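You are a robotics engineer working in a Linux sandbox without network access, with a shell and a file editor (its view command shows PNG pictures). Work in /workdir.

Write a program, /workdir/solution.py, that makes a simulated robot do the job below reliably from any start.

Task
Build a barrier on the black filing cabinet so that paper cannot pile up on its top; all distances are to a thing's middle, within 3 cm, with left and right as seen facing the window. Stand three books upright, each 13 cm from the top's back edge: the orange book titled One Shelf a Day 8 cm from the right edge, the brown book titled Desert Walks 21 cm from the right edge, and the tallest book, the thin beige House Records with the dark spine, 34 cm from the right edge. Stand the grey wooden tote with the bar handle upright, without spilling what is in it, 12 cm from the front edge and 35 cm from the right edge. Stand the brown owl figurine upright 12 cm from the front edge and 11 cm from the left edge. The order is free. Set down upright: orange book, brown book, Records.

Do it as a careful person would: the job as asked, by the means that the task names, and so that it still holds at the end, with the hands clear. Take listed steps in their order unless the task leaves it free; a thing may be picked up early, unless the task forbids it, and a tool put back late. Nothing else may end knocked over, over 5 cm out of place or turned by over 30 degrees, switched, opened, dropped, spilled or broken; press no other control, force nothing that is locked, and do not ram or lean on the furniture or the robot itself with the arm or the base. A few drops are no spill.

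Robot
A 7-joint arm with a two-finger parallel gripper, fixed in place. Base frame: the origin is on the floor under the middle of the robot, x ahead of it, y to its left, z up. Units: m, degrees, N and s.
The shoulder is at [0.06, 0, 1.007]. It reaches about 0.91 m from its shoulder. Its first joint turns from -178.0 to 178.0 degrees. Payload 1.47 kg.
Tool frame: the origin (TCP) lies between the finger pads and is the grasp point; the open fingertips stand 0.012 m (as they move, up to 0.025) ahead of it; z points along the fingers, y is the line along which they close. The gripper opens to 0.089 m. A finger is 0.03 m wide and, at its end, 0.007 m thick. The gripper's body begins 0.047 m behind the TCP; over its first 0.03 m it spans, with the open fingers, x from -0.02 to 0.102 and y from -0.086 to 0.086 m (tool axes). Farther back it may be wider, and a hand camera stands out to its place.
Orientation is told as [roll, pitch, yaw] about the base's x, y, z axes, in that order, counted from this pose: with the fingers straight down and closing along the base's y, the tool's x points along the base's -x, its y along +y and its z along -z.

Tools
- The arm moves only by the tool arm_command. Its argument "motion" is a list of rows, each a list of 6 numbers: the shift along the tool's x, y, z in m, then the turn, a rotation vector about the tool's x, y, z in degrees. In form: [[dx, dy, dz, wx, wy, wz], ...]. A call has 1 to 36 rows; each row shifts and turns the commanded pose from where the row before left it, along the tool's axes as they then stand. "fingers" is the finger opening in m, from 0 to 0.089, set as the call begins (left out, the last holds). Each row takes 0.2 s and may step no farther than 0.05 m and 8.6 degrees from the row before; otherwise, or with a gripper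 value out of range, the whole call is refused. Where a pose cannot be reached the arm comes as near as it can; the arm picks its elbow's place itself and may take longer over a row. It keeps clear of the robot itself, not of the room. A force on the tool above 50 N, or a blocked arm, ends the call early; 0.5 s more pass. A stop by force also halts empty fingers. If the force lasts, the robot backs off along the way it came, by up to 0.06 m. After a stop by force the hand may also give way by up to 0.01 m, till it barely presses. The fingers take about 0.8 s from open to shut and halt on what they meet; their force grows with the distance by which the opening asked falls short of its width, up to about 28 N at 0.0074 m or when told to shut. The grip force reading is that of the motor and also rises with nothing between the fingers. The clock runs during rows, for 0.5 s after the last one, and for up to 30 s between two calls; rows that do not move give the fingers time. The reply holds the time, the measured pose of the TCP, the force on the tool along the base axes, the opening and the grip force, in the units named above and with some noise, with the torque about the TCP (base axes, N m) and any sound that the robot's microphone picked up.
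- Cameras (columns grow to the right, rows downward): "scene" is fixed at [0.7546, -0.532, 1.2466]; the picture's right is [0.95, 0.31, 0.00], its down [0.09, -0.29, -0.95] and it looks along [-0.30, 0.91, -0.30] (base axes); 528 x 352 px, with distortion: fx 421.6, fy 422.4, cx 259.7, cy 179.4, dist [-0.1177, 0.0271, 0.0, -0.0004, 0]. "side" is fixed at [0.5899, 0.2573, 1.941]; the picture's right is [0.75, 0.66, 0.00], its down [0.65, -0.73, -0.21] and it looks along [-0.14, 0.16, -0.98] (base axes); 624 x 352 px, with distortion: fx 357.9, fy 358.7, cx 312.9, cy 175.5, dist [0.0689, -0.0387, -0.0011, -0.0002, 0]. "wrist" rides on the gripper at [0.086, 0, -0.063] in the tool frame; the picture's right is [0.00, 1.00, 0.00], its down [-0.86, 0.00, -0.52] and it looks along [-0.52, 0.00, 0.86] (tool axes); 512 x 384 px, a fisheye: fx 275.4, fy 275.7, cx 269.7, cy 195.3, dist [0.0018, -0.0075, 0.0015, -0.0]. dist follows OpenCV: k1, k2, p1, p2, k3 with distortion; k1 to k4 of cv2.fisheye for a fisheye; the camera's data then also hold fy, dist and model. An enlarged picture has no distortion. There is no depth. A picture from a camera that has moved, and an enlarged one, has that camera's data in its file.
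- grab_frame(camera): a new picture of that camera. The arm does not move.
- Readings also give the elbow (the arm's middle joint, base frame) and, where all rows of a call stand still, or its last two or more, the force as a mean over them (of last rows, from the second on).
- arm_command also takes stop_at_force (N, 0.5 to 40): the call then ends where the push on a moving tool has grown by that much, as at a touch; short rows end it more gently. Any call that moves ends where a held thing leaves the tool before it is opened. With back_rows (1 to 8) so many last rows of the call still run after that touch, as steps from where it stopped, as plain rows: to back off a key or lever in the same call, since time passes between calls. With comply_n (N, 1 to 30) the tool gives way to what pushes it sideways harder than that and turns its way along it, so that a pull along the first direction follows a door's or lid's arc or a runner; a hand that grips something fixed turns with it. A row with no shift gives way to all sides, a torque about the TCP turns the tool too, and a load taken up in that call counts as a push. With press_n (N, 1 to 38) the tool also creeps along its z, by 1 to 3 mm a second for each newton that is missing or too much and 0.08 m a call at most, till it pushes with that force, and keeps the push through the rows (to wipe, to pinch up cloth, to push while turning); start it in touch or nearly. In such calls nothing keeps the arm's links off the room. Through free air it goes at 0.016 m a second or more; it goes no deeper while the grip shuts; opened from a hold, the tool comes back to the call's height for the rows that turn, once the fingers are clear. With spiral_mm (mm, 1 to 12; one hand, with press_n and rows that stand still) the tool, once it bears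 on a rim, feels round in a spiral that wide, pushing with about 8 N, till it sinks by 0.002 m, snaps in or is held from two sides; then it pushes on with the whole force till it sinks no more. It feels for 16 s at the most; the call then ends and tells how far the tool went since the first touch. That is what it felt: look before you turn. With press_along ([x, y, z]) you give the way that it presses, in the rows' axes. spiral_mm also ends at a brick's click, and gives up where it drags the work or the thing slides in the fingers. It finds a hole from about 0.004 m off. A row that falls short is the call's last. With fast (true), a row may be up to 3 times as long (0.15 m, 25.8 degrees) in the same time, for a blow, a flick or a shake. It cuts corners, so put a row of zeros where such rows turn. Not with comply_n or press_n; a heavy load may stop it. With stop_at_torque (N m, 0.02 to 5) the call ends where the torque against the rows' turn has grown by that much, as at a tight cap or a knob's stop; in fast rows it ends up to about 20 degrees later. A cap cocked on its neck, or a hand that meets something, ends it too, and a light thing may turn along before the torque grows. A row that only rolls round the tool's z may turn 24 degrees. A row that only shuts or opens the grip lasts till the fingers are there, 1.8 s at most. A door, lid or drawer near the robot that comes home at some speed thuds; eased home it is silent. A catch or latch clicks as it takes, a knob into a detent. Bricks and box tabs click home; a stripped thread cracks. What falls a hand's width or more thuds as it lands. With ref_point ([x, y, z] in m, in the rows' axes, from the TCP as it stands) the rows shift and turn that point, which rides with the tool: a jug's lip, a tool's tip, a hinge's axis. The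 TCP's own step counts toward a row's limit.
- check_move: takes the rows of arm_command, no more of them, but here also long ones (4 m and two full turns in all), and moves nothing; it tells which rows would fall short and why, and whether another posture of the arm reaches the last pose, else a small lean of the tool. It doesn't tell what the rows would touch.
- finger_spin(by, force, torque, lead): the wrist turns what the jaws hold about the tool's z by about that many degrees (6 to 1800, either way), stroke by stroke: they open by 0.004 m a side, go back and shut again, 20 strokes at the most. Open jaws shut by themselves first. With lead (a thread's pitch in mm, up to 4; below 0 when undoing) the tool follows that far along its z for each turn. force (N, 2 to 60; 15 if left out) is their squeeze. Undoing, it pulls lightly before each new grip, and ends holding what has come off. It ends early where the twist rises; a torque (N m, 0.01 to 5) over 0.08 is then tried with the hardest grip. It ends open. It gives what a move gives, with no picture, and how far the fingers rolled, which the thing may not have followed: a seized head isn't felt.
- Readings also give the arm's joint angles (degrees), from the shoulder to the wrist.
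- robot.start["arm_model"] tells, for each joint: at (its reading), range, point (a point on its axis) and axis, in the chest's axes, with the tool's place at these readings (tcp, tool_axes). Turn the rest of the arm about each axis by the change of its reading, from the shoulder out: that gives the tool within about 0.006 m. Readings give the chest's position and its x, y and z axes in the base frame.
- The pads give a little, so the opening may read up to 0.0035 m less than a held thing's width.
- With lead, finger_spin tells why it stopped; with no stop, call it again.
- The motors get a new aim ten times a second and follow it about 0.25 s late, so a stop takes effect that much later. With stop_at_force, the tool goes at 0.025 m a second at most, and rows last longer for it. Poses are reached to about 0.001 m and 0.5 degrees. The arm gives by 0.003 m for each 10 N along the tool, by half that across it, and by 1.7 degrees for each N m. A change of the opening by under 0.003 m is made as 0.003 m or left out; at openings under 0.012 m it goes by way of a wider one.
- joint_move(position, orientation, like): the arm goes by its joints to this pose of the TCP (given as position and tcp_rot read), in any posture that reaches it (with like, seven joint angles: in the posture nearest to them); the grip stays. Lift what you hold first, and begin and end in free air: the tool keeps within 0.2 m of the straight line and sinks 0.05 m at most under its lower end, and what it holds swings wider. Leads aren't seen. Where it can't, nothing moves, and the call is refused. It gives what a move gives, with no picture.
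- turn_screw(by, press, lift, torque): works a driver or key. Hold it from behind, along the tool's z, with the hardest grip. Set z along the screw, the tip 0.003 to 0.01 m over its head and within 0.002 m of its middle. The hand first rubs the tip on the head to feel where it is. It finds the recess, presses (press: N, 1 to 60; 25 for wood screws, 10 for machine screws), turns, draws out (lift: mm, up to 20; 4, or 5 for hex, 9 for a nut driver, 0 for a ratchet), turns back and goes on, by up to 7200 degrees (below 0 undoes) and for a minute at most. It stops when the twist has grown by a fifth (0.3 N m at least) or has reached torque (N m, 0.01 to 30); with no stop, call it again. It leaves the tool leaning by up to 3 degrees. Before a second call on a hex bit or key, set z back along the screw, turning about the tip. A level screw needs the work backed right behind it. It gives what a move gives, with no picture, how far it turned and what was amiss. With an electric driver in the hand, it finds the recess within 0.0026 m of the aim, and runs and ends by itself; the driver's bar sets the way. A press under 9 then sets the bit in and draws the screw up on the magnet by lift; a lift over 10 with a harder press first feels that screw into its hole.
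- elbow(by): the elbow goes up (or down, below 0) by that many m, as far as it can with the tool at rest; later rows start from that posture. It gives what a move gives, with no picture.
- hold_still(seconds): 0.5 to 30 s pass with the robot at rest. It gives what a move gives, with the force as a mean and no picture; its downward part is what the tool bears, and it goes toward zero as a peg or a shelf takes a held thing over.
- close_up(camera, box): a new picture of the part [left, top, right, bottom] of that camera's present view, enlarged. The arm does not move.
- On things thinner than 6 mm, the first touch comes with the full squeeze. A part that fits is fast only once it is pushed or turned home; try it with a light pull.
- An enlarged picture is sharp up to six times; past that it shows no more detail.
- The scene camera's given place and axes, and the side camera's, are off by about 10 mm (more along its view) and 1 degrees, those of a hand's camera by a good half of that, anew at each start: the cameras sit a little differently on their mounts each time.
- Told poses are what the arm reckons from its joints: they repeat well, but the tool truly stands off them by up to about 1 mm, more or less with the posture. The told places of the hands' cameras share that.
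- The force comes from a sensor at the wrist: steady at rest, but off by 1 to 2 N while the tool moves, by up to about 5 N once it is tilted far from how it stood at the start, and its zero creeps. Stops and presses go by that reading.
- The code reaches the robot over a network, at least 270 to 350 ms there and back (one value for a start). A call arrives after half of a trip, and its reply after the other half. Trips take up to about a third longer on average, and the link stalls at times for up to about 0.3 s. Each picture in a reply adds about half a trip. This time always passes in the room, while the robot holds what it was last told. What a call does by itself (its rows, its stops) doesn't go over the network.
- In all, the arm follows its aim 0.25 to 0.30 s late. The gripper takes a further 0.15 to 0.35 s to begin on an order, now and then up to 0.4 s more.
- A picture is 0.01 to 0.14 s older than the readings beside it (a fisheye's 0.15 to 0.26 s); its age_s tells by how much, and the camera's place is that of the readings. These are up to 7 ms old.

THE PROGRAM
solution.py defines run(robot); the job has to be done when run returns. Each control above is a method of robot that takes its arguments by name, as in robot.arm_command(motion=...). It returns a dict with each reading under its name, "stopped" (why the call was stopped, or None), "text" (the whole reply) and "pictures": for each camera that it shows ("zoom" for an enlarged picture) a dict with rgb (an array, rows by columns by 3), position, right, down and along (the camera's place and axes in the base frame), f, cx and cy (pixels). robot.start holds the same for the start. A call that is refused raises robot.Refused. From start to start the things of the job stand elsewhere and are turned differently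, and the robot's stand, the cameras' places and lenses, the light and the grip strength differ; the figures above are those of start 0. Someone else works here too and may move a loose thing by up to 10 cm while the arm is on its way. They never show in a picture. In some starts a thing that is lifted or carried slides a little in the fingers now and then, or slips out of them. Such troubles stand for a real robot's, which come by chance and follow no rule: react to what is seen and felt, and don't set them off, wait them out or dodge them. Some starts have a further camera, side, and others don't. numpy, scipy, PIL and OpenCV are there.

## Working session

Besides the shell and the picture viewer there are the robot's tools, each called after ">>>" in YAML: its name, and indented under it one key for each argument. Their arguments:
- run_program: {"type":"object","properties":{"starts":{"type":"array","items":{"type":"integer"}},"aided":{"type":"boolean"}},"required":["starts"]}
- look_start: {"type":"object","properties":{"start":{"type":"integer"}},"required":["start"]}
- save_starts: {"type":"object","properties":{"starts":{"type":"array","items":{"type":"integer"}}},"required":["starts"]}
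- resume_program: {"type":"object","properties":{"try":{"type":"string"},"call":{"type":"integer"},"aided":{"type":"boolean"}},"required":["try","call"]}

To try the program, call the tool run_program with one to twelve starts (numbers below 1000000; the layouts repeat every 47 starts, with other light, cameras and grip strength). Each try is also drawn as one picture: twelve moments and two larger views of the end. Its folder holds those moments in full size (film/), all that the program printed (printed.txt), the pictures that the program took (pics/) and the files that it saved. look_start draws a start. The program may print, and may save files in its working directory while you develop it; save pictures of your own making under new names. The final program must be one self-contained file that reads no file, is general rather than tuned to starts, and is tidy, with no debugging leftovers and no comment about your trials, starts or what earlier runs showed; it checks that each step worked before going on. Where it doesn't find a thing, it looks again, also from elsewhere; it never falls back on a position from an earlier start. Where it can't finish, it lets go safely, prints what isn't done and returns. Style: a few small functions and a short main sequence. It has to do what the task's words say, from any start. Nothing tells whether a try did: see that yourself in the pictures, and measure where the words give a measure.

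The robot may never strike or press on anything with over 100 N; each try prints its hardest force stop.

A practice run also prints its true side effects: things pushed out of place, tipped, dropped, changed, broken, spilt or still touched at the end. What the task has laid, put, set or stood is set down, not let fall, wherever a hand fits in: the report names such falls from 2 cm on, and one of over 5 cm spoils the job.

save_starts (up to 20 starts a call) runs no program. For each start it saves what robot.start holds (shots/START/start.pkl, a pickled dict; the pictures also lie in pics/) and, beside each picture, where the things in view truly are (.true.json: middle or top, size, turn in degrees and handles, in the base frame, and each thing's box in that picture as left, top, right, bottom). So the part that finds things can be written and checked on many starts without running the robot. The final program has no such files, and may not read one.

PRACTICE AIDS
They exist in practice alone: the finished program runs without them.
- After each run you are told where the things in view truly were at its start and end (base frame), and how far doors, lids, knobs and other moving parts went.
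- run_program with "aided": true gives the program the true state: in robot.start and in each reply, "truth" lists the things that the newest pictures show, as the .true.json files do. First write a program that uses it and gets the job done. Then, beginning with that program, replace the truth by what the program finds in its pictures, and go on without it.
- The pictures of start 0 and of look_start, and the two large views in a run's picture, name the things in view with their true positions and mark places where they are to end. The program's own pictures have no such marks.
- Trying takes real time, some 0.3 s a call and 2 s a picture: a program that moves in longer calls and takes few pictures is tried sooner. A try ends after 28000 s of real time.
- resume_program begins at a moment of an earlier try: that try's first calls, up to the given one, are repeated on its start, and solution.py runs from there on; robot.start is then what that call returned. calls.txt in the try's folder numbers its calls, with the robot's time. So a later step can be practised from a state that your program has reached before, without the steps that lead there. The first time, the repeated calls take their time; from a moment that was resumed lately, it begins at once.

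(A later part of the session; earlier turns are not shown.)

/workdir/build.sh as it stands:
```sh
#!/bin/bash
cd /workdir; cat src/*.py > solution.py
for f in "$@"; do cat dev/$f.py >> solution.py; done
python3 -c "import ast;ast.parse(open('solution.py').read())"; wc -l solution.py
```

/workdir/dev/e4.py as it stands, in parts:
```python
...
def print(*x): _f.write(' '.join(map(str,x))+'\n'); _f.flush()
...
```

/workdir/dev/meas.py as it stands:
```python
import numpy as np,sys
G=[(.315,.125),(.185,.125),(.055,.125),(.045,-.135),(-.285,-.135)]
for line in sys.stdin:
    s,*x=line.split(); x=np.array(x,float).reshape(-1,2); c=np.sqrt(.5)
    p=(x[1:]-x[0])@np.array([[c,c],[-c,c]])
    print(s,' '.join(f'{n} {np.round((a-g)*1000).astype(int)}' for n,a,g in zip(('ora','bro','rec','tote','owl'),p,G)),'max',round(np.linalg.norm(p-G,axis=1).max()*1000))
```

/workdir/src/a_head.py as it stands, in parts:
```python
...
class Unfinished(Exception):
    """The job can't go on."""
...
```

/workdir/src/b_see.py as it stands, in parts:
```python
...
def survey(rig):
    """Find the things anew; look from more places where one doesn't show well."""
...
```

>>> run_program:
  starts: [940,942,943,944,945,950,951,953,957,958]
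  aided: false

```text
start 940: the program ran to its end; ended at 699 s after 296 calls; force stops 0; side effects: none; picture: runs/017_start940/film.png
truly, at the start (base frame, m): hardback book middle [0.483, 0.478, 0.904], turned -45.0 degrees; filing cabinet top top [0.449, 0.386, 0.78], turned -45.0 degrees; hardback book middle [0.462, 0.503, 0.902], turned -45.0 degrees; record book middle [0.357, 0.623, 0.932], turned -45.0 degrees; wooden tote middle [0.249, 0.405, 0.955], turned -53.0 degrees; owl figurine middle [0.488, 0.149, 0.831], turned 170.0 degrees; hang tag middle [0.329, 0.3, 1.08], turned to 0.0 degrees (shut -80.0, open 80.0)
truly, at the end (base frame, m): hardback book middle [0.751, 0.256, 0.904], turned -49.0 degrees; filing cabinet top top [0.449, 0.386, 0.78], turned -45.0 degrees; hardback book middle [0.661, 0.352, 0.902], turned -45.0 degrees; record book middle [0.57, 0.437, 0.932], turned -45.0 degrees; wooden tote middle [0.383, 0.259, 0.955], turned -43.0 degrees; owl figurine middle [0.148, 0.486, 0.831], turned 169.0 degrees; hang tag middle [0.48, 0.17, 1.08], turned to 0.4 degrees (shut -80.0, open 80.0)
truly, parts that move: hang tag turns from -80 (shut) to 80 (open) degrees: 0 at the start, -0.7 to 1.2 on the way, 0.4 at the end; upper file drawer slides from 0 (shut) to 360 (open) mm: 0 at the start, 0 to 0 on the way, 0 at the end; fourth blind slat turns from 0 (shut) to 85 (open) degrees: 0 at the start, 0 to 0 on the way, 0 at the end; fifth blind slat turns from 0 (shut) to 85 (open) degrees: 0 at the start, 0 to 0 on the way, 0 at the end; third blind slat turns from 0 (shut) to 85 (open) degrees: 0 at the start, 0 to 0 on the way, 0 at the end; sixth blind slat turns from 0 (shut) to 85 (open) degrees: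 0 at the start, 0 to 0 on the way, 0 at the end; second blind slat turns from 0 (shut) to 85 (open) degrees: 0 at the start, 0 to 0 on the way, 0 at the end; first blind slat turns from 0 (shut) to 85 (open) degrees: 0 at the start, 0 to 0 on the way, 0 at the end
The barrier stands.

start 942: the program ran to its end; ended at 681 s after 287 calls; force stops 0; side effects: none; picture: runs/017_start942/film.png
truly, at the start (base frame, m): hardback book middle [0.483, 0.478, 0.904], turned -45.0 degrees; filing cabinet top top [0.449, 0.386, 0.78], turned -45.0 degrees; hardback book middle [0.462, 0.503, 0.902], turned -45.0 degrees; record book middle [0.357, 0.623, 0.932], turned -45.0 degrees; wooden tote middle [0.249, 0.405, 0.955], turned -53.0 degrees; owl figurine middle [0.432, 0.089, 0.831], turned 29.0 degrees; hang tag middle [0.329, 0.3, 1.08], turned to 0.0 degrees (shut -80.0, open 80.0); wooden ball middle [0.299, 0.374, 0.837], turned -15.0 degrees
truly, at the end (base frame, m): hardback book middle [0.749, 0.253, 0.904], turned -45.0 degrees; filing cabinet top top [0.449, 0.386, 0.78], turned -45.0 degrees; hardback book middle [0.659, 0.35, 0.902], turned -45.0 degrees; record book middle [0.568, 0.437, 0.932], turned -45.0 degrees; wooden tote middle [0.385, 0.263, 0.955], turned -43.0 degrees; owl figurine middle [0.151, 0.498, 0.831], turned 28.0 degrees; hang tag middle [0.482, 0.173, 1.08], turned to 0.7 degrees (shut -80.0, open 80.0)
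truly, parts that move: hang tag turns from -80 (shut) to 80 (open) degrees: 0 at the start, -0.4 to 1.8 on the way, 0.7 at the end; upper file drawer slides from 0 (shut) to 360 (open) mm: 0 at the start, 0 to 0 on the way, 0 at the end; fourth blind slat turns from 0 (shut) to 85 (open) degrees: 0 at the start, 0 to 0 on the way, 0 at the end; fifth blind slat turns from 0 (shut) to 85 (open) degrees: 0 at the start, 0 to 0 on the way, 0 at the end; third blind slat turns from 0 (shut) to 85 (open) degrees: 0 at the start, 0 to 0 on the way, 0 at the end; sixth blind slat turns from 0 (shut) to 85 (open) degrees: 0 at the start, 0 to 0 on the way, 0 at the end; second blind slat turns from 0 (shut) to 85 (open) degrees: 0 at the start, 0 to 0 on the way, 0 at the end; first blind slat turns from 0 (shut) to 85 (open) degrees: 0 at the start, 0 to 0 on the way, 0 at the end
The barrier stands.

start 943: the program ran to its end; ended at 500 s after 205 calls; force stops 0; side effects: none; picture: runs/017_start943/film.png
truly, at the start (base frame, m): hardback book middle [0.412, 0.478, 0.904], turned -45.0 degrees; filing cabinet top top [0.378, 0.386, 0.78], turned -45.0 degrees; hardback book middle [0.392, 0.503, 0.902], turned -45.0 degrees; record book middle [0.286, 0.623, 0.932], turned -45.0 degrees; wooden tote middle [0.179, 0.405, 0.955], turned -53.0 degrees; owl figurine middle [0.552, 0.065, 0.831], turned -118.0 degrees; wooden ball middle [0.228, 0.374, 0.837], turned -15.0 degrees; hardback book middle [0.339, 0.555, 0.903], turned -45.0 degrees
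truly, at the end (base frame, m): hardback book middle [0.68, 0.253, 0.904], turned -45.0 degrees; filing cabinet top top [0.378, 0.386, 0.78], turned -45.0 degrees; hardback book middle [0.59, 0.349, 0.902], turned -45.0 degrees; record book middle [0.498, 0.438, 0.932], turned -45.0 degrees; wooden tote middle [0.323, 0.254, 0.955], turned -47.0 degrees; owl figurine middle [0.079, 0.495, 0.831], turned -118.0 degrees; hang tag middle [0.414, 0.158, 1.08], turned to 0.6 degrees (shut -80.0, open 80.0)
truly, parts that move: hang tag turns from -80 (shut) to 80 (open) degrees: 0 at the start, -0.4 to 1 on the way, 0.6 at the end; upper file drawer slides from 0 (shut) to 360 (open) mm: 0 at the start, 0 to 0 on the way, 0 at the end; fifth blind slat turns from 0 (shut) to 85 (open) degrees: 0 at the start, 0 to 0 on the way, 0 at the end; fourth blind slat turns from 0 (shut) to 85 (open) degrees: 0 at the start, 0 to 0 on the way, 0 at the end; sixth blind slat turns from 0 (shut) to 85 (open) degrees: 0 at the start, 0 to 0 on the way, 0 at the end; third blind slat turns from 0 (shut) to 85 (open) degrees: 0 at the start, 0 to 0 on the way, 0 at the end; seventh blind slat turns from 0 (shut) to 85 (open) degrees: 0 at the start, 0 to 0 on the way, 0 at the end; second blind slat turns from 0 (shut) to 85 (open) degrees: 0 at the start, 0 to 0 on the way, 0 at the end
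The barrier stands.

start 944: the program ran to its end; ended at 1049 s after 468 calls; force stops 0; side effects: owl tipped; picture: runs/017_start944/film.png
truly, at the start (base frame, m): hardback book middle [0.448, 0.513, 0.904], turned -45.0 degrees; filing cabinet top top [0.413, 0.421, 0.78], turned -45.0 degrees; hardback book middle [0.427, 0.538, 0.902], turned -45.0 degrees; record book middle [0.321, 0.658, 0.932], turned -45.0 degrees; wooden tote middle [0.214, 0.441, 0.955], turned -53.0 degrees; owl figurine middle [0.534, 0.131, 0.831], turned -126.0 degrees; hang tag middle [0.294, 0.335, 1.08], turned to 0.0 degrees (shut -80.0, open 80.0); glass float ball middle [0.198, 0.497, 0.837], turned -15.0 degrees; wooden ball middle [0.263, 0.41, 0.837], turned -15.0 degrees; hardback book middle [0.356, 0.61, 0.903], turned -45.0 degrees; hardback book middle [0.375, 0.59, 0.903], turned -45.0 degrees
truly, at the end (base frame, m): hardback book middle [0.723, 0.295, 0.904], turned -45.0 degrees; filing cabinet top top [0.413, 0.421, 0.78], turned -45.0 degrees; hardback book middle [0.626, 0.383, 0.902], turned -45.0 degrees; record book middle [0.536, 0.479, 0.932], turned -45.0 degrees; wooden tote middle [0.352, 0.3, 0.955], turned -44.0 degrees; owl figurine middle [0.16, 0.538, 0.809], turned -99.0 degrees
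truly, parts that move: hang tag turns from -80 (shut) to 80 (open) degrees: 0 at the start, -0.6 to 1.5 on the way, 0.4 at the end; upper file drawer slides from 0 (shut) to 360 (open) mm: 0 at the start, 0 to 0 on the way, 0 at the end; fourth blind slat turns from 0 (shut) to 85 (open) degrees: 0 at the start, 0 to 0 on the way, 0 at the end; fifth blind slat turns from 0 (shut) to 85 (open) degrees: 0 at the start, 0 to 0 on the way, 0 at the end; third blind slat turns from 0 (shut) to 85 (open) degrees: 0 at the start, 0 to 0 on the way, 0 at the end; sixth blind slat turns from 0 (shut) to 85 (open) degrees: 0 at the start, 0 to 0 on the way, 0 at the end; second blind slat turns from 0 (shut) to 85 (open) degrees: 0 at the start, 0 to 0 on the way, 0 at the end; first blind slat turns from 0 (shut) to 85 (open) degrees: 0 at the start, 0 to 0 on the way, 0 at the end
Not in place: owl

start 945: the program ran to its end; ended at 687 s after 271 calls; force stops 0; side effects: none; picture: runs/017_start945/film.png
truly, at the start (base frame, m): hardback book middle [0.448, 0.513, 0.904], turned -45.0 degrees; filing cabinet top top [0.413, 0.421, 0.78], turned -45.0 degrees; hardback book middle [0.427, 0.538, 0.902], turned -45.0 degrees; record book middle [0.321, 0.658, 0.932], turned -45.0 degrees; wooden tote middle [0.214, 0.441, 0.955], turned -53.0 degrees; owl figurine middle [0.41, 0.146, 0.831], turned -130.0 degrees; hang tag middle [0.294, 0.335, 1.08], turned to 0.0 degrees (shut -80.0, open 80.0)
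truly, at the end (base frame, m): hardback book middle [0.716, 0.292, 0.904], turned -45.0 degrees; filing cabinet top top [0.413, 0.421, 0.78], turned -45.0 degrees; hardback book middle [0.625, 0.385, 0.902], turned -45.0 degrees; record book middle [0.537, 0.475, 0.932], turned -47.0 degrees; wooden tote middle [0.35, 0.299, 0.955], turned -47.0 degrees; owl figurine middle [0.119, 0.527, 0.831], turned -131.0 degrees; hang tag middle [0.441, 0.203, 1.08], turned to 0.9 degrees (shut -80.0, open 80.0)
truly, parts that move: hang tag turns from -80 (shut) to 80 (open) degrees: 0 at the start, -0.4 to 1.1 on the way, 0.9 at the end; upper file drawer slides from 0 (shut) to 360 (open) mm: 0 at the start, 0 to 0 on the way, 0 at the end; fourth blind slat turns from 0 (shut) to 85 (open) degrees: 0 at the start, 0 to 0 on the way, 0 at the end; fifth blind slat turns from 0 (shut) to 85 (open) degrees: 0 at the start, 0 to 0 on the way, 0 at the end; third blind slat turns from 0 (shut) to 85 (open) degrees: 0 at the start, 0 to 0 on the way, 0 at the end; sixth blind slat turns from 0 (shut) to 85 (open) degrees: 0 at the start, 0 to 0 on the way, 0 at the end; second blind slat turns from 0 (shut) to 85 (open) degrees: 0 at the start, 0 to 0 on the way, 0 at the end; first blind slat turns from 0 (shut) to 85 (open) degrees: 0 at the start, 0 to 0 on the way, 0 at the end
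The barrier stands.

start 950: the program ran to its end; ended at 498 s after 192 calls; force stops 0; side effects: none; picture: runs/017_start950/film.png
truly, at the start (base frame, m): hardback book middle [0.412, 0.549, 0.904], turned -45.0 degrees; filing cabinet top top [0.378, 0.456, 0.78], turned -45.0 degrees; hardback book middle [0.392, 0.574, 0.902], turned -45.0 degrees; record book middle [0.286, 0.694, 0.932], turned -45.0 degrees; wooden tote middle [0.179, 0.476, 0.955], turned -53.0 degrees; owl figurine middle [0.407, 0.171, 0.831], turned -176.0 degrees; hang tag middle [0.258, 0.371, 1.08], turned to 0.0 degrees (shut -80.0, open 80.0); glass float ball middle [0.162, 0.532, 0.837], turned -15.0 degrees; wooden ball middle [0.228, 0.445, 0.837], turned -15.0 degrees
truly, at the end (base frame, m): hardback book middle [0.683, 0.324, 0.904], turned -45.0 degrees; filing cabinet top top [0.378, 0.456, 0.78], turned -45.0 degrees; hardback book middle [0.599, 0.412, 0.902], turned -45.0 degrees; record book middle [0.497, 0.512, 0.932], turned -45.0 degrees; wooden tote middle [0.31, 0.332, 0.955], turned -43.0 degrees; owl figurine middle [0.081, 0.566, 0.831], turned -176.0 degrees; hang tag middle [0.407, 0.242, 1.08], turned to 0.7 degrees (shut -80.0, open 80.0)
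truly, parts that move: hang tag turns from -80 (shut) to 80 (open) degrees: 0 at the start, -0.2 to 1.3 on the way, 0.7 at the end; upper file drawer slides from 0 (shut) to 360 (open) mm: 0 at the start, 0 to 0 on the way, -0 at the end; fourth blind slat turns from 0 (shut) to 85 (open) degrees: 0 at the start, 0 to 0 on the way, 0 at the end; fifth blind slat turns from 0 (shut) to 85 (open) degrees: 0 at the start, 0 to 0 on the way, 0 at the end; third blind slat turns from 0 (shut) to 85 (open) degrees: 0 at the start, 0 to 0 on the way, 0 at the end; sixth blind slat turns from 0 (shut) to 85 (open) degrees: 0 at the start, 0 to 0 on the way, 0 at the end; second blind slat turns from 0 (shut) to 85 (open) degrees: 0 at the start, 0 to 0 on the way, 0 at the end; first blind slat turns from 0 (shut) to 85 (open) degrees: 0 at the start, 0 to 0 on the way, 0 at the end
The barrier stands.

start 951: the program ran to its end; ended at 1447 s after 624 calls; force stops 0; side effects: none; picture: runs/017_start951/film.png
truly, at the start (base frame, m): hardback book middle [0.448, 0.584, 0.904], turned -45.0 degrees; filing cabinet top top [0.413, 0.492, 0.78], turned -45.0 degrees; hardback book middle [0.427, 0.609, 0.902], turned -45.0 degrees; record book middle [0.321, 0.729, 0.932], turned -45.0 degrees; wooden tote middle [0.214, 0.511, 0.955], turned -53.0 degrees; owl figurine middle [0.454, 0.27, 0.831], turned -77.0 degrees; hang tag middle [0.294, 0.406, 1.08], turned to 0.0 degrees (shut -80.0, open 80.0); wooden ball middle [0.263, 0.48, 0.837], turned -15.0 degrees; glass float ball middle [0.198, 0.567, 0.837], turned -15.0 degrees
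truly, at the end (base frame, m): hardback book middle [0.717, 0.36, 0.904], turned -55.0 degrees; filing cabinet top top [0.413, 0.492, 0.78], turned -45.0 degrees; hardback book middle [0.633, 0.446, 0.902], turned -45.0 degrees; record book middle [0.541, 0.536, 0.932], turned -45.0 degrees; wooden tote middle [0.351, 0.366, 0.955], turned -44.0 degrees; owl figurine middle [0.118, 0.601, 0.831], turned -76.0 degrees; hang tag middle [0.446, 0.274, 1.08], turned to 0.7 degrees (shut -80.0, open 80.0)
truly, parts that move: hang tag turns from -80 (shut) to 80 (open) degrees: 0 at the start, -0.5 to 1.5 on the way, 0.7 at the end; upper file drawer slides from 0 (shut) to 360 (open) mm: 0 at the start, 0 to 0 on the way, 0 at the end; fourth blind slat turns from 0 (shut) to 85 (open) degrees: 0 at the start, 0 to 0 on the way, 0 at the end; fifth blind slat turns from 0 (shut) to 85 (open) degrees: 0 at the start, 0 to 0 on the way, 0 at the end; third blind slat turns from 0 (shut) to 85 (open) degrees: 0 at the start, 0 to 0 on the way, 0 at the end; sixth blind slat turns from 0 (shut) to 85 (open) degrees: 0 at the start, 0 to 0 on the way, 0 at the end; second blind slat turns from 0 (shut) to 85 (open) degrees: 0 at the start, 0 to 0 on the way, 0 at the end; first blind slat turns from 0 (shut) to 85 (open) degrees: 0 at the start, 0 to 0 on the way, 0 at the end
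The barrier stands.

start 953: the program ran to its end; ended at 795 s after 334 calls; force stops 0; side effects: none; picture: runs/017_start953/film.png
truly, at the start (base frame, m): hardback book middle [0.483, 0.478, 0.904], turned -45.0 degrees; filing cabinet top top [0.449, 0.386, 0.78], turned -45.0 degrees; hardback book middle [0.462, 0.503, 0.902], turned -45.0 degrees; record book middle [0.357, 0.623, 0.932], turned -45.0 degrees; wooden tote middle [0.249, 0.405, 0.955], turned -53.0 degrees; owl figurine middle [0.682, 0.103, 0.831], turned 105.0 degrees; hang tag middle [0.329, 0.3, 1.08], turned to 0.0 degrees (shut -80.0, open 80.0); wooden ball middle [0.299, 0.374, 0.837], turned -15.0 degrees; hardback book middle [0.41, 0.555, 0.903], turned -45.0 degrees; hardback book middle [0.391, 0.575, 0.903], turned -45.0 degrees
truly, at the end (base frame, m): hardback book middle [0.75, 0.256, 0.904], turned -45.0 degrees; filing cabinet top top [0.449, 0.386, 0.78], turned -45.0 degrees; hardback book middle [0.66, 0.349, 0.902], turned -45.0 degrees; record book middle [0.568, 0.441, 0.932], turned -45.0 degrees; wooden tote middle [0.383, 0.256, 0.955], turned -43.0 degrees; owl figurine middle [0.143, 0.491, 0.831], turned 110.0 degrees; hang tag middle [0.48, 0.166, 1.08], turned to 0.3 degrees (shut -80.0, open 80.0)
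truly, parts that move: hang tag turns from -80 (shut) to 80 (open) degrees: 0 at the start, -0.3 to 0.8 on the way, 0.3 at the end; upper file drawer slides from 0 (shut) to 360 (open) mm: -0 at the start, -0 to -0 on the way, 0 at the end; mouse wheel turns from 0 (shut) to 360 (open) degrees: 0 at the start, 0 to 0 on the way, 0 at the end; fourth blind slat turns from 0 (shut) to 85 (open) degrees: 0 at the start, 0 to 0 on the way, 0 at the end; fifth blind slat turns from 0 (shut) to 85 (open) degrees: 0 at the start, 0 to 0 on the way, 0 at the end; third blind slat turns from 0 (shut) to 85 (open) degrees: 0 at the start, 0 to 0 on the way, 0 at the end; sixth blind slat turns from 0 (shut) to 85 (open) degrees: 0 at the start, 0 to 0 on the way, 0 at the end; second blind slat turns from 0 (shut) to 85 (open) degrees: 0 at the start, 0 to 0 on the way, 0 at the end
The barrier stands.

start 957: the program ran to its end; ended at 769 s after 330 calls; force stops 0; side effects: none; picture: runs/017_start957/film.png
truly, at the start (base frame, m): hardback book middle [0.518, 0.513, 0.904], turned -45.0 degrees; filing cabinet top top [0.484, 0.421, 0.78], turned -45.0 degrees; hardback book middle [0.498, 0.538, 0.902], turned -45.0 degrees; record book middle [0.392, 0.658, 0.932], turned -45.0 degrees; wooden tote middle [0.285, 0.441, 0.955], turned -53.0 degrees; owl figurine middle [0.503, 0.13, 0.831], turned 161.0 degrees; hang tag middle [0.364, 0.335, 1.08], turned to 0.0 degrees (shut -80.0, open 80.0)
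truly, at the end (base frame, m): hardback book middle [0.786, 0.287, 0.904], turned -66.0 degrees; filing cabinet top top [0.484, 0.421, 0.78], turned -45.0 degrees; hardback book middle [0.695, 0.383, 0.902], turned -45.0 degrees; record book middle [0.605, 0.476, 0.932], turned -46.0 degrees; wooden tote middle [0.42, 0.297, 0.955], turned -46.0 degrees; owl figurine middle [0.187, 0.533, 0.831], turned 160.0 degrees; hang tag middle [0.511, 0.201, 1.08], turned to 0.4 degrees (shut -80.0, open 80.0)
truly, parts that move: hang tag turns from -80 (shut) to 80 (open) degrees: 0 at the start, -0.6 to 1.7 on the way, 0.4 at the end; upper file drawer slides from 0 (shut) to 360 (open) mm: 0 at the start, 0 to 0 on the way, 0 at the end; fourth blind slat turns from 0 (shut) to 85 (open) degrees: 0 at the start, 0 to 0 on the way, 0 at the end; fifth blind slat turns from 0 (shut) to 85 (open) degrees: 0 at the start, 0 to 0 on the way, 0 at the end; third blind slat turns from 0 (shut) to 85 (open) degrees: 0 at the start, 0 to 0 on the way, 0 at the end; sixth blind slat turns from 0 (shut) to 85 (open) degrees: 0 at the start, 0 to 0 on the way, 0 at the end; second blind slat turns from 0 (shut) to 85 (open) degrees: 0 at the start, 0 to 0 on the way, 0 at the end; first blind slat turns from 0 (shut) to 85 (open) degrees: 0 at the start, 0 to 0 on the way, 0 at the end
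The barrier stands.

start 958: the program ran to its end; ended at 629 s after 261 calls; force stops 0; side effects: none; picture: runs/017_start958/film.png
truly, at the start (base frame, m): hardback book middle [0.412, 0.478, 0.904], turned -45.0 degrees; filing cabinet top top [0.378, 0.386, 0.78], turned -45.0 degrees; hardback book middle [0.392, 0.503, 0.902], turned -45.0 degrees; record book middle [0.286, 0.623, 0.932], turned -45.0 degrees; wooden tote middle [0.179, 0.405, 0.955], turned -53.0 degrees; owl figurine middle [0.407, 0.115, 0.831], turned 163.0 degrees
truly, at the end (base frame, m): hardback book middle [0.687, 0.259, 0.904], turned -46.0 degrees; filing cabinet top top [0.378, 0.386, 0.78], turned -45.0 degrees; hardback book middle [0.596, 0.341, 0.902], turned -45.0 degrees; record book middle [0.489, 0.435, 0.932], turned -48.0 degrees; wooden tote middle [0.314, 0.266, 0.955], turned -43.0 degrees; owl figurine middle [0.082, 0.499, 0.831], turned 162.0 degrees; hang tag middle [0.412, 0.176, 1.08], turned to 0.7 degrees (shut -80.0, open 80.0)
truly, parts that move: hang tag turns from -80 (shut) to 80 (open) degrees: 0 at the start, -0.5 to 0.9 on the way, 0.7 at the end; upper file drawer slides from 0 (shut) to 360 (open) mm: 0 at the start, 0 to 0 on the way, 0 at the end; fourth blind slat turns from 0 (shut) to 85 (open) degrees: 0 at the start, 0 to 0 on the way, 0 at the end; fifth blind slat turns from 0 (shut) to 85 (open) degrees: 0 at the start, 0 to 0 on the way, 0 at the end; third blind slat turns from 0 (shut) to 85 (open) degrees: 0 at the start, 0 to 0 on the way, 0 at the end; sixth blind slat turns from 0 (shut) to 85 (open) degrees: 0 at the start, 0 to 0 on the way, 0 at the end; second blind slat turns from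 0 (shut) to 85 (open) degrees: 0 at the start, 0 to 0 on the way, 0 at the end; seventh blind slat turns from 0 (shut) to 85 (open) degrees: 0 at the start, 0 to 0 on the way, 0 at the end
The barrier stands.
```

```bash
cd /workdir && python3 dev/meas.py <<'E'
940 0.449 0.386 0.751 0.256 0.661 0.352 0.57 0.437 0.383 0.259 0.148 0.486
942 0.449 0.386 0.749 0.253 0.659 0.35 0.568 0.437 0.385 0.263 0.151 0.498
943 0.378 0.386 0.68 0.253 0.59 0.349 0.498 0.438 0.323 0.254 0.079 0.495
944 0.413 0.421 0.723 0.295 0.626 0.383 0.536 0.479 0.352 0.3 0.16 0.538
945 0.413 0.421 0.716 0.292 0.625 0.385 0.537 0.475 0.35 0.299 0.119 0.527
950 0.378 0.456 0.683 0.324 0.599 0.412 0.497 0.512 0.31 0.332 0.081 0.566
951 0.413 0.492 0.717 0.36 0.633 0.446 0.541 0.536 0.351 0.366 0.118 0.601
953 0.449 0.386 0.75 0.256 0.66 0.349 0.568 0.441 0.383 0.256 0.143 0.491
957 0.484 0.421 0.786 0.287 0.695 0.383 0.605 0.476 0.42 0.297 0.187 0.533
958 0.378 0.386 0.687 0.259 0.596 0.341 0.489 0.435 0.314 0.266 0.082 0.499
E
ls runs/017_start944 runs/017_start944/film; ls runs/017_start944/pics | wc -l; head -c 1500 runs/017_start944/calls.txt; cp solution.py dev/sol_017.py
```

```text
940 ora [-10  -3] bro [-11   1] rec [-6 -3] tote [-2 -1] owl [ 1 -7] max 11
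942 ora [-9 -7] bro [-11  -2] rec [-7 -5] tote [-3  3] owl [-5  3] max 11
943 ora [-7 -5] bro [-9 -1] rec [-7 -3] tote [9 3] owl [-3  1] max 10
944 ora [-7  5] bro [-8 -1] rec [-9  3] tote [-3  6] owl [23 39] max 45
945 ora [-10  -2] bro [-10  -1] rec [-6  1] tote [-3  4] owl [2 2] max 10
950 ora [-6 -3] bro [2 0] rec [-10  -1] tote [-5 -1] owl [-3  3] max 11
951 ora [-7 -3] bro [ 3 -2] rec [ 4 -3] tote [0 2] owl [-1  3] max 8
953 ora [-10  -4] bro [-10  -2] rec [-10  -2] tote [ 0 -4] owl [-6 -7] max 11
957 ora [-7 -6] bro [-9 -3] rec [-8 -1] tote [-3  2] owl [-4  4] max 9
958 ora [-7  4] bro [ 1 -3] rec [-11 -12] tote [-5  5] owl [-4  6] max 16
runs/017_start944:
calls.txt
film
film.png
pics
printed.txt
solution.py

runs/017_start944/film:
00_0s.png
01_48s.png
02_91s.png
03_118s.png
04_175s.png
05_254s.png
06_361s.png
07_500s.png
08_689s.png
09_808s.png
10_943s.png
11_1049s.png
224
1 1.5 s arm_command
2 4.3 s joint_move
3 4.6 s grab_frame
4 7.0 s joint_move
5 7.3 s grab_frame
6 9.3 s joint_move
7 9.6 s grab_frame
8 12.8 s joint_move
9 13.1 s grab_frame
10 16.0 s joint_move
11 16.3 s grab_frame
12 18.6 s joint_move
13 18.9 s grab_frame
14 21.2 s joint_move
15 21.5 s grab_frame
16 23.9 s joint_move
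17 24.2 s grab_frame
18 28.9 s joint_move
19 29.2 s grab_frame
20 48.3 s joint_move
21 50.0 s arm_command
22 50.3 s grab_frame
23 55.3 s arm_command
24 57.5 s arm_command
25 59.5 s arm_command
26 65.5 s arm_command
27 73.2 s arm_command
28 80.1 s arm_command
29 81.8 s arm_command
30 83.2 s arm_command
31 84.2 s arm_command
32 85.3 s arm_command
33 86.3 s arm_command
34 87.4 s arm_command
35 88.4 s arm_command
36 89.5 s arm_command
37 90.5 s arm_command
38 91.6 s arm_command
39 92.6 s arm_command
40 93.7 s arm_command
41 97.4 s arm_command
42 99.5 s arm_command
43 101.5 s arm_command
44 104.6 s joint_move
45 104.9 s grab_frame
46 107.3 s joint_move
47 107.5 s grab_frame
48 110.5 s joint_move
49 110.8 s grab_frame
50 113.1 s joint_move
51 113.4 s grab_frame
52 118.0 s joint_move
53 121.1 s arm_command
54 121.4 s grab_frame
55 126.4 s arm_command
56 128.6 s arm_command
57 130.2 s arm_command
58 136.7 s arm_command
59 142.3 s arm_command
60 148.0 s arm_command
61 153.8 s arm_command
62 157.5 s arm_command
63 159.1 s arm_command
64 160.3 s arm_command
65 161.4 s arm_command
66 163.7 s arm_command
67 166.0 s arm_command
68 169.0 s arm_command
69 171.9 s joint_move
70
```

View /workdir/runs/017_start944/film.png

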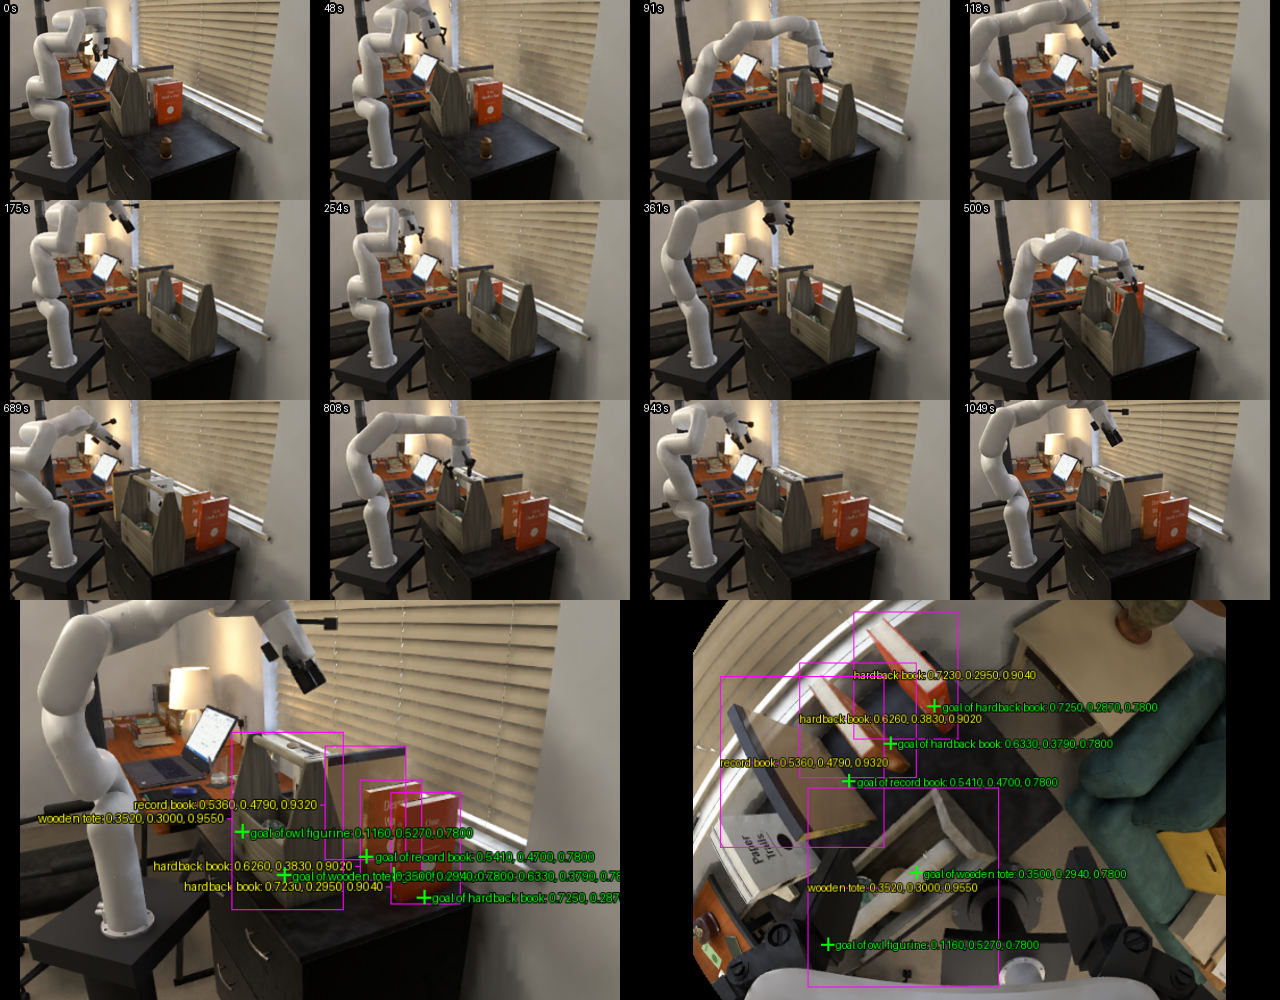

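```bash
cd /workdir && ls runs/017_start944/pics | head -50 | tr '\n' ' '; sed -n 52,130p runs/017_start944/calls.txt | tr '\n' ';'; cat mont.py; cat dev/hook.py
```

```text
000_scene.json 000_scene.png 000_side.json 000_side.png 000_wrist.json 000_wrist.png 003_wrist.json 003_wrist.png 006_wrist.json 006_wrist.png 008_wrist.json 008_wrist.png 011_wrist.json 011_wrist.png 013_wrist.json 013_wrist.png 016_wrist.json 016_wrist.png 018_wrist.json 018_wrist.png 021_wrist.json 021_wrist.png 023_wrist.json 023_wrist.png 028_wrist.json 028_wrist.png 059_wrist.json 059_wrist.png 061_wrist.json 061_wrist.png 064_wrist.json 064_wrist.png 066_wrist.json 066_wrist.png 070_wrist.json 070_wrist.png 091_wrist.json 091_wrist.png 093_wrist.json 093_wrist.png 096_wrist.json 096_wrist.png 098_wrist.json 098_wrist.png 102_wrist.json 102_wrist.png 115_wrist.json 115_wrist.png 117_wrist.json 117_wrist.png 52 118.0 s joint_move;53 121.1 s arm_command;54 121.4 s grab_frame;55 126.4 s arm_command;56 128.6 s arm_command;57 130.2 s arm_command;58 136.7 s arm_command;59 142.3 s arm_command;60 148.0 s arm_command;61 153.8 s arm_command;62 157.5 s arm_command;63 159.1 s arm_command;64 160.3 s arm_command;65 161.4 s arm_command;66 163.7 s arm_command;67 166.0 s arm_command;68 169.0 s arm_command;69 171.9 s joint_move;70 172.2 s grab_frame;71 174.5 s joint_move;72 174.8 s grab_frame;73 177.8 s joint_move;74 178.1 s grab_frame;75 180.4 s joint_move;76 180.7 s grab_frame;77 187.2 s joint_move;78 190.5 s arm_command;79 190.8 s grab_frame;80 195.8 s arm_command;81 198.1 s arm_command;82 200.3 s arm_command;83 201.8 s arm_command;84 203.0 s arm_command;85 204.0 s arm_command;86 206.1 s arm_command;87 208.3 s arm_command;88 211.5 s arm_command;89 215.5 s joint_move;90 215.8 s grab_frame;91 218.2 s joint_move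;92 218.5 s grab_frame;93 221.4 s joint_move;94 221.7 s grab_frame;95 224.1 s joint_move;96 224.4 s grab_frame;97 231.8 s joint_move;98 235.0 s arm_command;99 235.3 s grab_frame;100 240.1 s arm_command;101 242.5 s arm_command;102 244.7 s arm_command;103 246.3 s arm_command;104 248.3 s arm_command;105 250.4 s arm_command;106 253.5 s arm_command;107 257.5 s joint_move;108 257.8 s grab_frame;109 260.1 s joint_move;110 260.4 s grab_frame;111 263.5 s joint_move;112 263.8 s grab_frame;113 266.1 s joint_move;114 266.4 s grab_frame;115 273.9 s joint_move;116 277.2 s arm_command;117 277.5 s grab_frame;118 282.3 s arm_command;119 284.5 s arm_command;120 286.1 s arm_command;121 290.1 s arm_command;122 292.4 s arm_command;123 294.7 s arm_command;124 296.8 s arm_command;125 300.1 s arm_command;126 303.9 s joint_move;127 304.2 s grab_frame;128 306.8 s joint_move;129 307.1 s grab_frame;130 310.0 s joint_move;import sys,cv2,numpy as np
def mont(files,out,cols,w=None,scale=1):
    ims=[cv2.imread(f) if isinstance(f,str) else f for f in files]
    ims=[i for i in ims if i is not None]
    if scale!=1: ims=[cv2.resize(i,None,fx=scale,fy=scale,interpolation=cv2.INTER_CUBIC if scale>1 else cv2.INTER_AREA) for i in ims]
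    H=max(i.shape[0] for i in ims);W=max(i.shape[1] for i in ims)
    rows=(len(ims)+cols-1)//cols
    M=np.zeros((rows*H,cols*W,3),np.uint8)
    for k,i in enumerate(ims):
        M[k//cols*H:k//cols*H+i.shape[0],k%cols*W:k%cols*W+i.shape[1]]=i
    cv2.imwrite(out,M)
if __name__=='__main__':
    mont(sys.argv[4:],sys.argv[1],int(sys.argv[2]),scale=float(sys.argv[3]))


# ---- development harness
import pickle as _pickle, time as _time
_out = open('out.txt', 'w'); _log = []; _truth = {}; _t0 = _time.time()
np.set_printoptions(precision=3, suppress=True, linewidth=200)
def say(*x): _out.write(' '.join(map(str, x)) + '\n'); _out.flush()
_NAMES={('hardback book',.034):'orange book',('hardback book',.028):'brown book',('hardback book',.03):'grey1',('hardback book',.022):'grey2',('record book',.021):'record book',('wooden tote',.35):'tote',('owl figurine',.06):'owl',('granite wedge',.144):'wedge'}
_frame = []
def _note(r):
    for t in r.get('truth') or []:
        if t['name'] == 'filing cabinet top' and not _frame: _frame.extend([np.array(t['top']), turn('z', t['yaw'])])
    for t in r.get('truth') or []:
        n = _NAMES.get((t['name'], t.get('size', [0])[0]))
        if n and _frame:
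            p = (np.array(t['centre']) - _frame[0]) @ _frame[1]
            new = np.array([p[0], p[1], t['yaw'] + 45, p[2], t['tilt']])
            if n not in _truth or abs(new - _truth[n])[[0, 1, 3]].max() > .0025 or new[4] != _truth[n][4]: say('    *', n, new)
            _truth[n] = new
class _Spy:
    def __init__(s, robot): s._r = robot; s.start = robot.start; s.Refused = robot.Refused; s.rig = None; _note(robot.start); _log.append(robot.start)
    def __getattr__(s, name):
        def call(**kw):
            try: r = getattr(s._r, name)(**kw)
            except s.Refused as e:
                say('REFUSED', name, e); raise
            r['call'] = (name, kw); r['rig'] = (s.rig.origin, s.rig.axes, s.rig.mount, dict(s.rig.things)); _log.append(r); _note(r)
            if 'position' in r:
                o, c = (s.rig.origin, s.rig.axes)
                extra = [l for l in r['text'].split('\n') if l.split(':')[0] not in r]
                say(len(_log) - 1, name[:3], len(kw.get('motion', [])), {k[:4]: round(v, 3) for k, v in kw.items() if k in ('fingers', 'stop_at_force')} or '', ((r['position'] - o) @ c * 1000).round().astype(int), 'F', (np.array(r['force']) @ c).round(1), 'T', (np.array(r['ft_torque']) @ c).round(2), r['opening'], r['grasp_force'], np.round(r['joint angles']).astype(int) if name == 'joint_move' else '', r['clock'], 'w%.0f' % (_time.time() - _t0), (r['stopped'] or '')[:60], extra or '')
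            return r
        return call
_Rig = Rig
class Rig(_Rig):
    def __init__(s, robot): robot.rig = s; super().__init__(robot)
    def take_frame(s, place):
        super().take_frame(place); say('FRAME', s.origin, round(heading(s.axes[:, 0]), 1), 'mount', s.mount * 1000, 'true', _frame[:1])
_match = match; _S = []
def match(*a):
    r = _match(*a); _S.append((a[0], *r))
    if a[0] == 'top': say('TOP', r)
    return r
_find_things = find_things
def find_things(rig, views, share):
    _S.clear(); r = _find_things(rig, views, share)
    say('SEEN', *[f'{n[:3]} {sc:.2f} {(p * [1000, 1000, 1]).round().astype(int)}' + (f' e{np.linalg.norm(((rig.origin + rig.axes @ [*p[:2], 0] - _frame[0]) @ _frame[1])[:2] - _truth[n][:2]) * 1000:.0f}' if n in _truth else '') for n, p, sc in _S[1::2]], r or '', rig.clutter.sum())
    return r
_still_there = still_there
def still_there(rig, name):
    _S.clear(); r = _still_there(rig, name); say('LASTLOOK', name, r, '%.2f %.2f' % (_S[0][2], _S[1][2]), ((_S[1][1] - rig.things[name]) * [1000, 1000, 1]).round()); return r
_plan = plan
def plan(rig, step):
    t = _time.time(); r = _plan(rig, step)
    say('PLAN', step.name, np.round(step.target, 3), r and (len(r), r[-1][0], 'yaw', round(heading(r[0][1][:, 1]) + 90), round(heading(r[-1][1][:, 1]) + 90), 'tilt', round(np.degrees(np.arccos(min(1, -r[0][1][2, 2]))))), '%.1fs' % (_time.time() - t)); return r
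_run = run
def run(robot):
    try: _run(_Spy(robot))
    finally: _pickle.dump(_log, open('log.pkl', 'wb'))
```

```bash
cd /workdir && P=runs/017_start944/pics; python3 mont.py v/m.png 3 0.85 $P/070_wrist.png $P/091_wrist.png $P/093_wrist.png $P/102_wrist.png $P/115_wrist.png runs/017_start944/film/04_175s.png; cat $P/070_wrist.json | head -c 600; ./build.sh hook
```

```text
{"position": [0.5391, 0.1243, 1.023], "right": [0.0063, -0.9973, -0.073], "down": [-0.9985, -0.0022, -0.0557], "along": [0.0554, 0.0732, -0.9958], "f": 275.4, "cx": 269.7, "cy": 195.3, "fy": 275.7, "dist": [0.0018, -0.0075, 0.0015, -0.0], "model": "fisheye", "age_s": 0.231}648 solution.py
```

View /workdir/v/m.png

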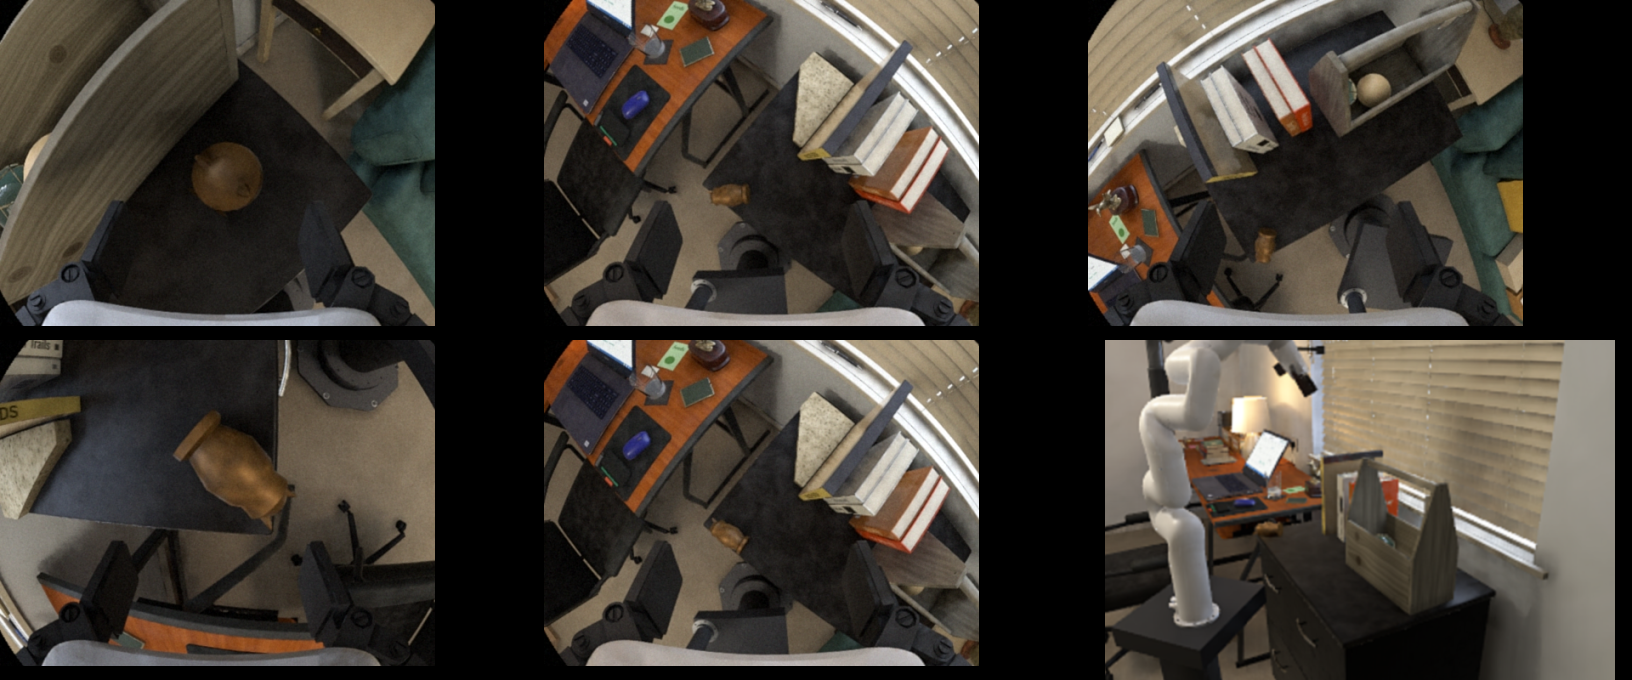

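```bash
cd /workdir && cat > dev/stop1.py <<'E'

JOB = JOB[:1]
_do = do
_n = [0]
_shift = shift
def shift(rig, name, poses):
    _shift(rig, name, poses)
    if name == 'owl':
        survey(rig); raise Unfinished('dev stop')
E
./build.sh hook stop1
```

```text
657 solution.py
```

>>> run_program:
  starts: [944]
  aided: true

```text
start 944: the program ran to its end; ended at 178 s after 71 calls; force stops 0; side effects: none; picture: runs/018_start944/film.png
truly, at the start (base frame, m): hardback book middle [0.448, 0.513, 0.904], turned -45.0 degrees; filing cabinet top top [0.413, 0.421, 0.78], turned -45.0 degrees; hardback book middle [0.427, 0.538, 0.902], turned -45.0 degrees; record book middle [0.321, 0.658, 0.932], turned -45.0 degrees; wooden tote middle [0.214, 0.441, 0.955], turned -53.0 degrees; owl figurine middle [0.534, 0.131, 0.831], turned -126.0 degrees; hang tag middle [0.294, 0.335, 1.08], turned to 0.0 degrees (shut -80.0, open 80.0); glass float ball middle [0.198, 0.497, 0.837], turned -15.0 degrees; wooden ball middle [0.263, 0.41, 0.837], turned -15.0 degrees; hardback book middle [0.356, 0.61, 0.903], turned -45.0 degrees; hardback book middle [0.375, 0.59, 0.903], turned -45.0 degrees
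truly, at the end (base frame, m): hardback book middle [0.448, 0.513, 0.904], turned -45.0 degrees; filing cabinet top top [0.413, 0.421, 0.78], turned -45.0 degrees; hardback book middle [0.427, 0.538, 0.902], turned -45.0 degrees; record book middle [0.321, 0.658, 0.932], turned -45.0 degrees; wooden tote middle [0.569, 0.299, 0.955], turned -43.0 degrees; owl figurine middle [0.118, 0.535, 0.831], turned -125.0 degrees; hang tag middle [0.667, 0.21, 1.08], turned to 1.1 degrees (shut -80.0, open 80.0)
truly, parts that move: hang tag turns from -80 (shut) to 80 (open) degrees: 0 at the start, -0.7 to 1.4 on the way, 1.1 at the end; upper file drawer slides from 0 (shut) to 360 (open) mm: 0 at the start, 0 to 0 on the way, 0 at the end
Stopped: dev stop
The barrier stands.
```

```bash
cd /workdir && sed -n '/owl/,$p' runs/018_start944/out.txt | tail -42 | cut -c1-220; cat > solution.py <<'E'
def run(robot):
    s = robot.start
    print({k: s.get(k) for k in ('clock', 'position', 'tcp_rot', 'force', 'ft_torque', 'opening', 'grasp_force', 'stopped')})
    for cam in ('wrist', 'scene', 'side'):
        r = robot.grab_frame(camera=cam)
        print([t for t in r.get('truth') or [] if 'owl' in t['name']])
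E
```

```text
33 arm 1  [200  23 343] F [ 2.5 -0.2 -5.7] T [0.01 0.33 0.01] 0.022 23.6  85.4 w142  
    * tote [0.197 0.025 2.    0.175 0.   ]
34 arm 1  [199  23 340] F [ 2.   0.4 -6.5] T [-0.01  0.27  0.08] 0.022 23.9  86.5 w145  
35 arm 1  [199  23 340] F [ 2.8  1.2 -3.2] T [-0.07  0.18  0.05] 0.022 23.5  87.5 w146  
36 arm 1  [199  23 340] F [ 2.5  1.3 -0.4] T [-0.14  0.14  0.01] 0.022 23.7  88.6 w148  
37 arm 1 {'fing': 0.089} [198  23 341] F [0.1 0.  1. ] T [-0.01  0.08 -0.01] 0.0887 0.0  91.2 w153  
38 arm 7  [157  21 413] F [ 0.4 -0.3  0.9] T [-0.    0.11  0.03] 0.0887 0.1  93.6 w156  
39 arm 6 {'fing': 0.089} [ 126 -136  470] F [ 0.4 -0.2  1.2] T [-0.    0.13  0.04] 0.0887 0.0  95.8 w158  
40 joi 0  [-261 -120  520] F [ 0.3  0.3 -0.7] T [0.02 0.09 0.04] 0.0887 0.0 [80 -4  0 78  2 75 -5] 98.9 w161  
42 joi 0  [ -89 -120  550] F [ 0.3 -0.4  0.3] T [0.04 0.05 0.04] 0.0887 0.0 [ 73  -5   5  70 -27  98  55] 101.5 w166  
44 joi 0  [  60 -120  550] F [ 0.1 -0.1 -0.7] T [0.06 0.06 0.02] 0.0887 0.0 [ 53 -16 -15  82  14  88 -34] 104.8 w171  
46 joi 0  [ 220 -130  520] F [ 0.4 -0.2  0.6] T [-0.    0.06  0.04] 0.0887 0.1 [ 28 -18   1  91 -12  78  23] 107.4 w176  
SEEN tot 0.49 [201  23   2] e2 rec 0.76 [-229  103   90] e3 bro 0.92 [-71  91  90] e0 ora 0.92 [-38  88  90] e0 owl 0.55 [ 293 -121   45] e0  956
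PLAN owl [-0.285 -0.135  0.   ] (59, array([-0.287, -0.131,  0.058]), 'yaw', 45, 45, 'tilt', 20) 0.9s
48 joi 0  [ 251 -179  470] F [ 0.3 -0.1  0.7] T [-0.03  0.07  0.03] 0.0887 0.0 [ 32 -32  -7 113 -15  66  27] 113.6 w187  
49 arm 12  [ 272 -142  143] F [ 0.6 -0.5  0.9] T [-0.    0.13  0.06] 0.0887 0.0  116.8 w191  
LASTLOOK owl True 0.46 0.46 [0. 0. 0.]
51 arm 18 {'stop': 8} [ 293 -121   58] F [ 0.  -0.1  0.7] T [-0.    0.03  0.01] 0.0887 0.1  121.8 w197  
52 arm 1 {'fing': 0} [ 293 -121   58] F [ 0.3 -0.3  0.7] T [0.01 0.04 0.02] 0.0601 23.9  124.0 w201  
    * owl [  0.291  -0.12  -81.      0.065   0.   ]
53 arm 4  [ 293 -121   72] F [ 0.1 -0.4 -2.7] T [0.04 0.03 0.02] 0.0601 23.5  125.6 w204  
    * owl [  0.17   -0.169 -80.      0.065   0.   ]
54 arm 12 {'stop': 2.25} [ 173 -171   72] F [ 0.2 -0.2 -2.4] T [0.02 0.05 0.02] 0.0601 24.0  132.1 w214  
    * owl [  0.051  -0.168 -81.      0.066   0.   ]
55 arm 12 {'stop': 2.25} [  54 -170   73] F [ 0.2 -0.2 -2.3] T [0.01 0.06 0.02] 0.0601 23.7  137.8 w224  
    * owl [ -0.069  -0.168 -80.      0.065   0.   ]
56 arm 12 {'stop': 2.25} [ -67 -170   72] F [ 0.1 -0.4 -2.2] T [0.03 0.06 0.02] 0.0601 23.7  143.6 w234  
    * owl [ -0.19   -0.159 -80.      0.065   0.   ]
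57 arm 12 {'stop': 2.25} [-188 -161   73] F [ 0.4 -0.5 -2.1] T [0.04 0.08 0.03] 0.0601 23.9  149.4 w244  
    * owl [ -0.288  -0.127 -80.      0.065   0.   ]
58 arm 10 {'stop': 2.25} [-286 -129   72] F [ 0.2 -0.5 -2.1] T [0.05 0.06 0.03] 0.0601 24.8  154.7 w252  
    * owl [ -0.288  -0.127 -80.      0.051   0.   ]
59 arm 7 {'stop': 1.5} [-286 -129   58] F [ 0.2 -0.5 -1.9] T [0.03 0.06 0.03] 0.0601 23.5  157.4 w256 stopped in row 7: the force on the tool changed by as much a 
60 arm 1  [-286 -129   58] F [1.6 0.2 2.2] T [0.05 0.09 0.02] 0.0601 24.0  158.5 w258  
61 arm 1 {'fing': 0.089} [-287 -130   58] F [ 0.3 -0.3  0.8] T [0.01 0.06 0.02] 0.0887 0.1  160.9 w261  
62 arm 6  [-308 -152  140] F [ 0.3 -0.1  0. ] T [0.03 0.04 0.03] 0.0887 0.0  163.2 w263  
63 arm 12 {'fing': 0.089} [-230 -237  470] F [ 0.1 -0.1  0. ] T [0.01 0.01 0.01] 0.0887 0.1  166.4 w267  
64 joi 0  [-260 -120  520] F [ 0.2  0.1 -0.7] T [0.03 0.07 0.04] 0.0887 0.0 [67 -4 11 78  4 75 -6] 169.3 w271  
66 joi 0  [ -90 -120  550] F [ 0.2 -0.4  0.5] T [-0.    0.04  0.04] 0.0887 0.0 [ 61  -4  16  69 -26  99  54] 171.9 w275  
68 joi 0  [  60 -120  550] F [ 0.1  0.3 -0.6] T [0.01 0.06 0.03] 0.0887 0.1 [ 54 -16 -15  82  14  88 -34] 175.2 w280  
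70 joi 0  [ 220 -130  520] F [ 0.3 -0.3  1. ] T [-0.03  0.08  0.03] 0.0887 0.1 [ 28 -18   1  91 -12  78  24] 177.8 w284  
SEEN tot 0.49 [201  23   2] e2 rec 0.78 [-229  103   90] e3 bro 0.92 [-71  92  90] e1 ora 0.92 [-38  88  90] e0 owl 0.51 [-289 -129   45] e3  962
```

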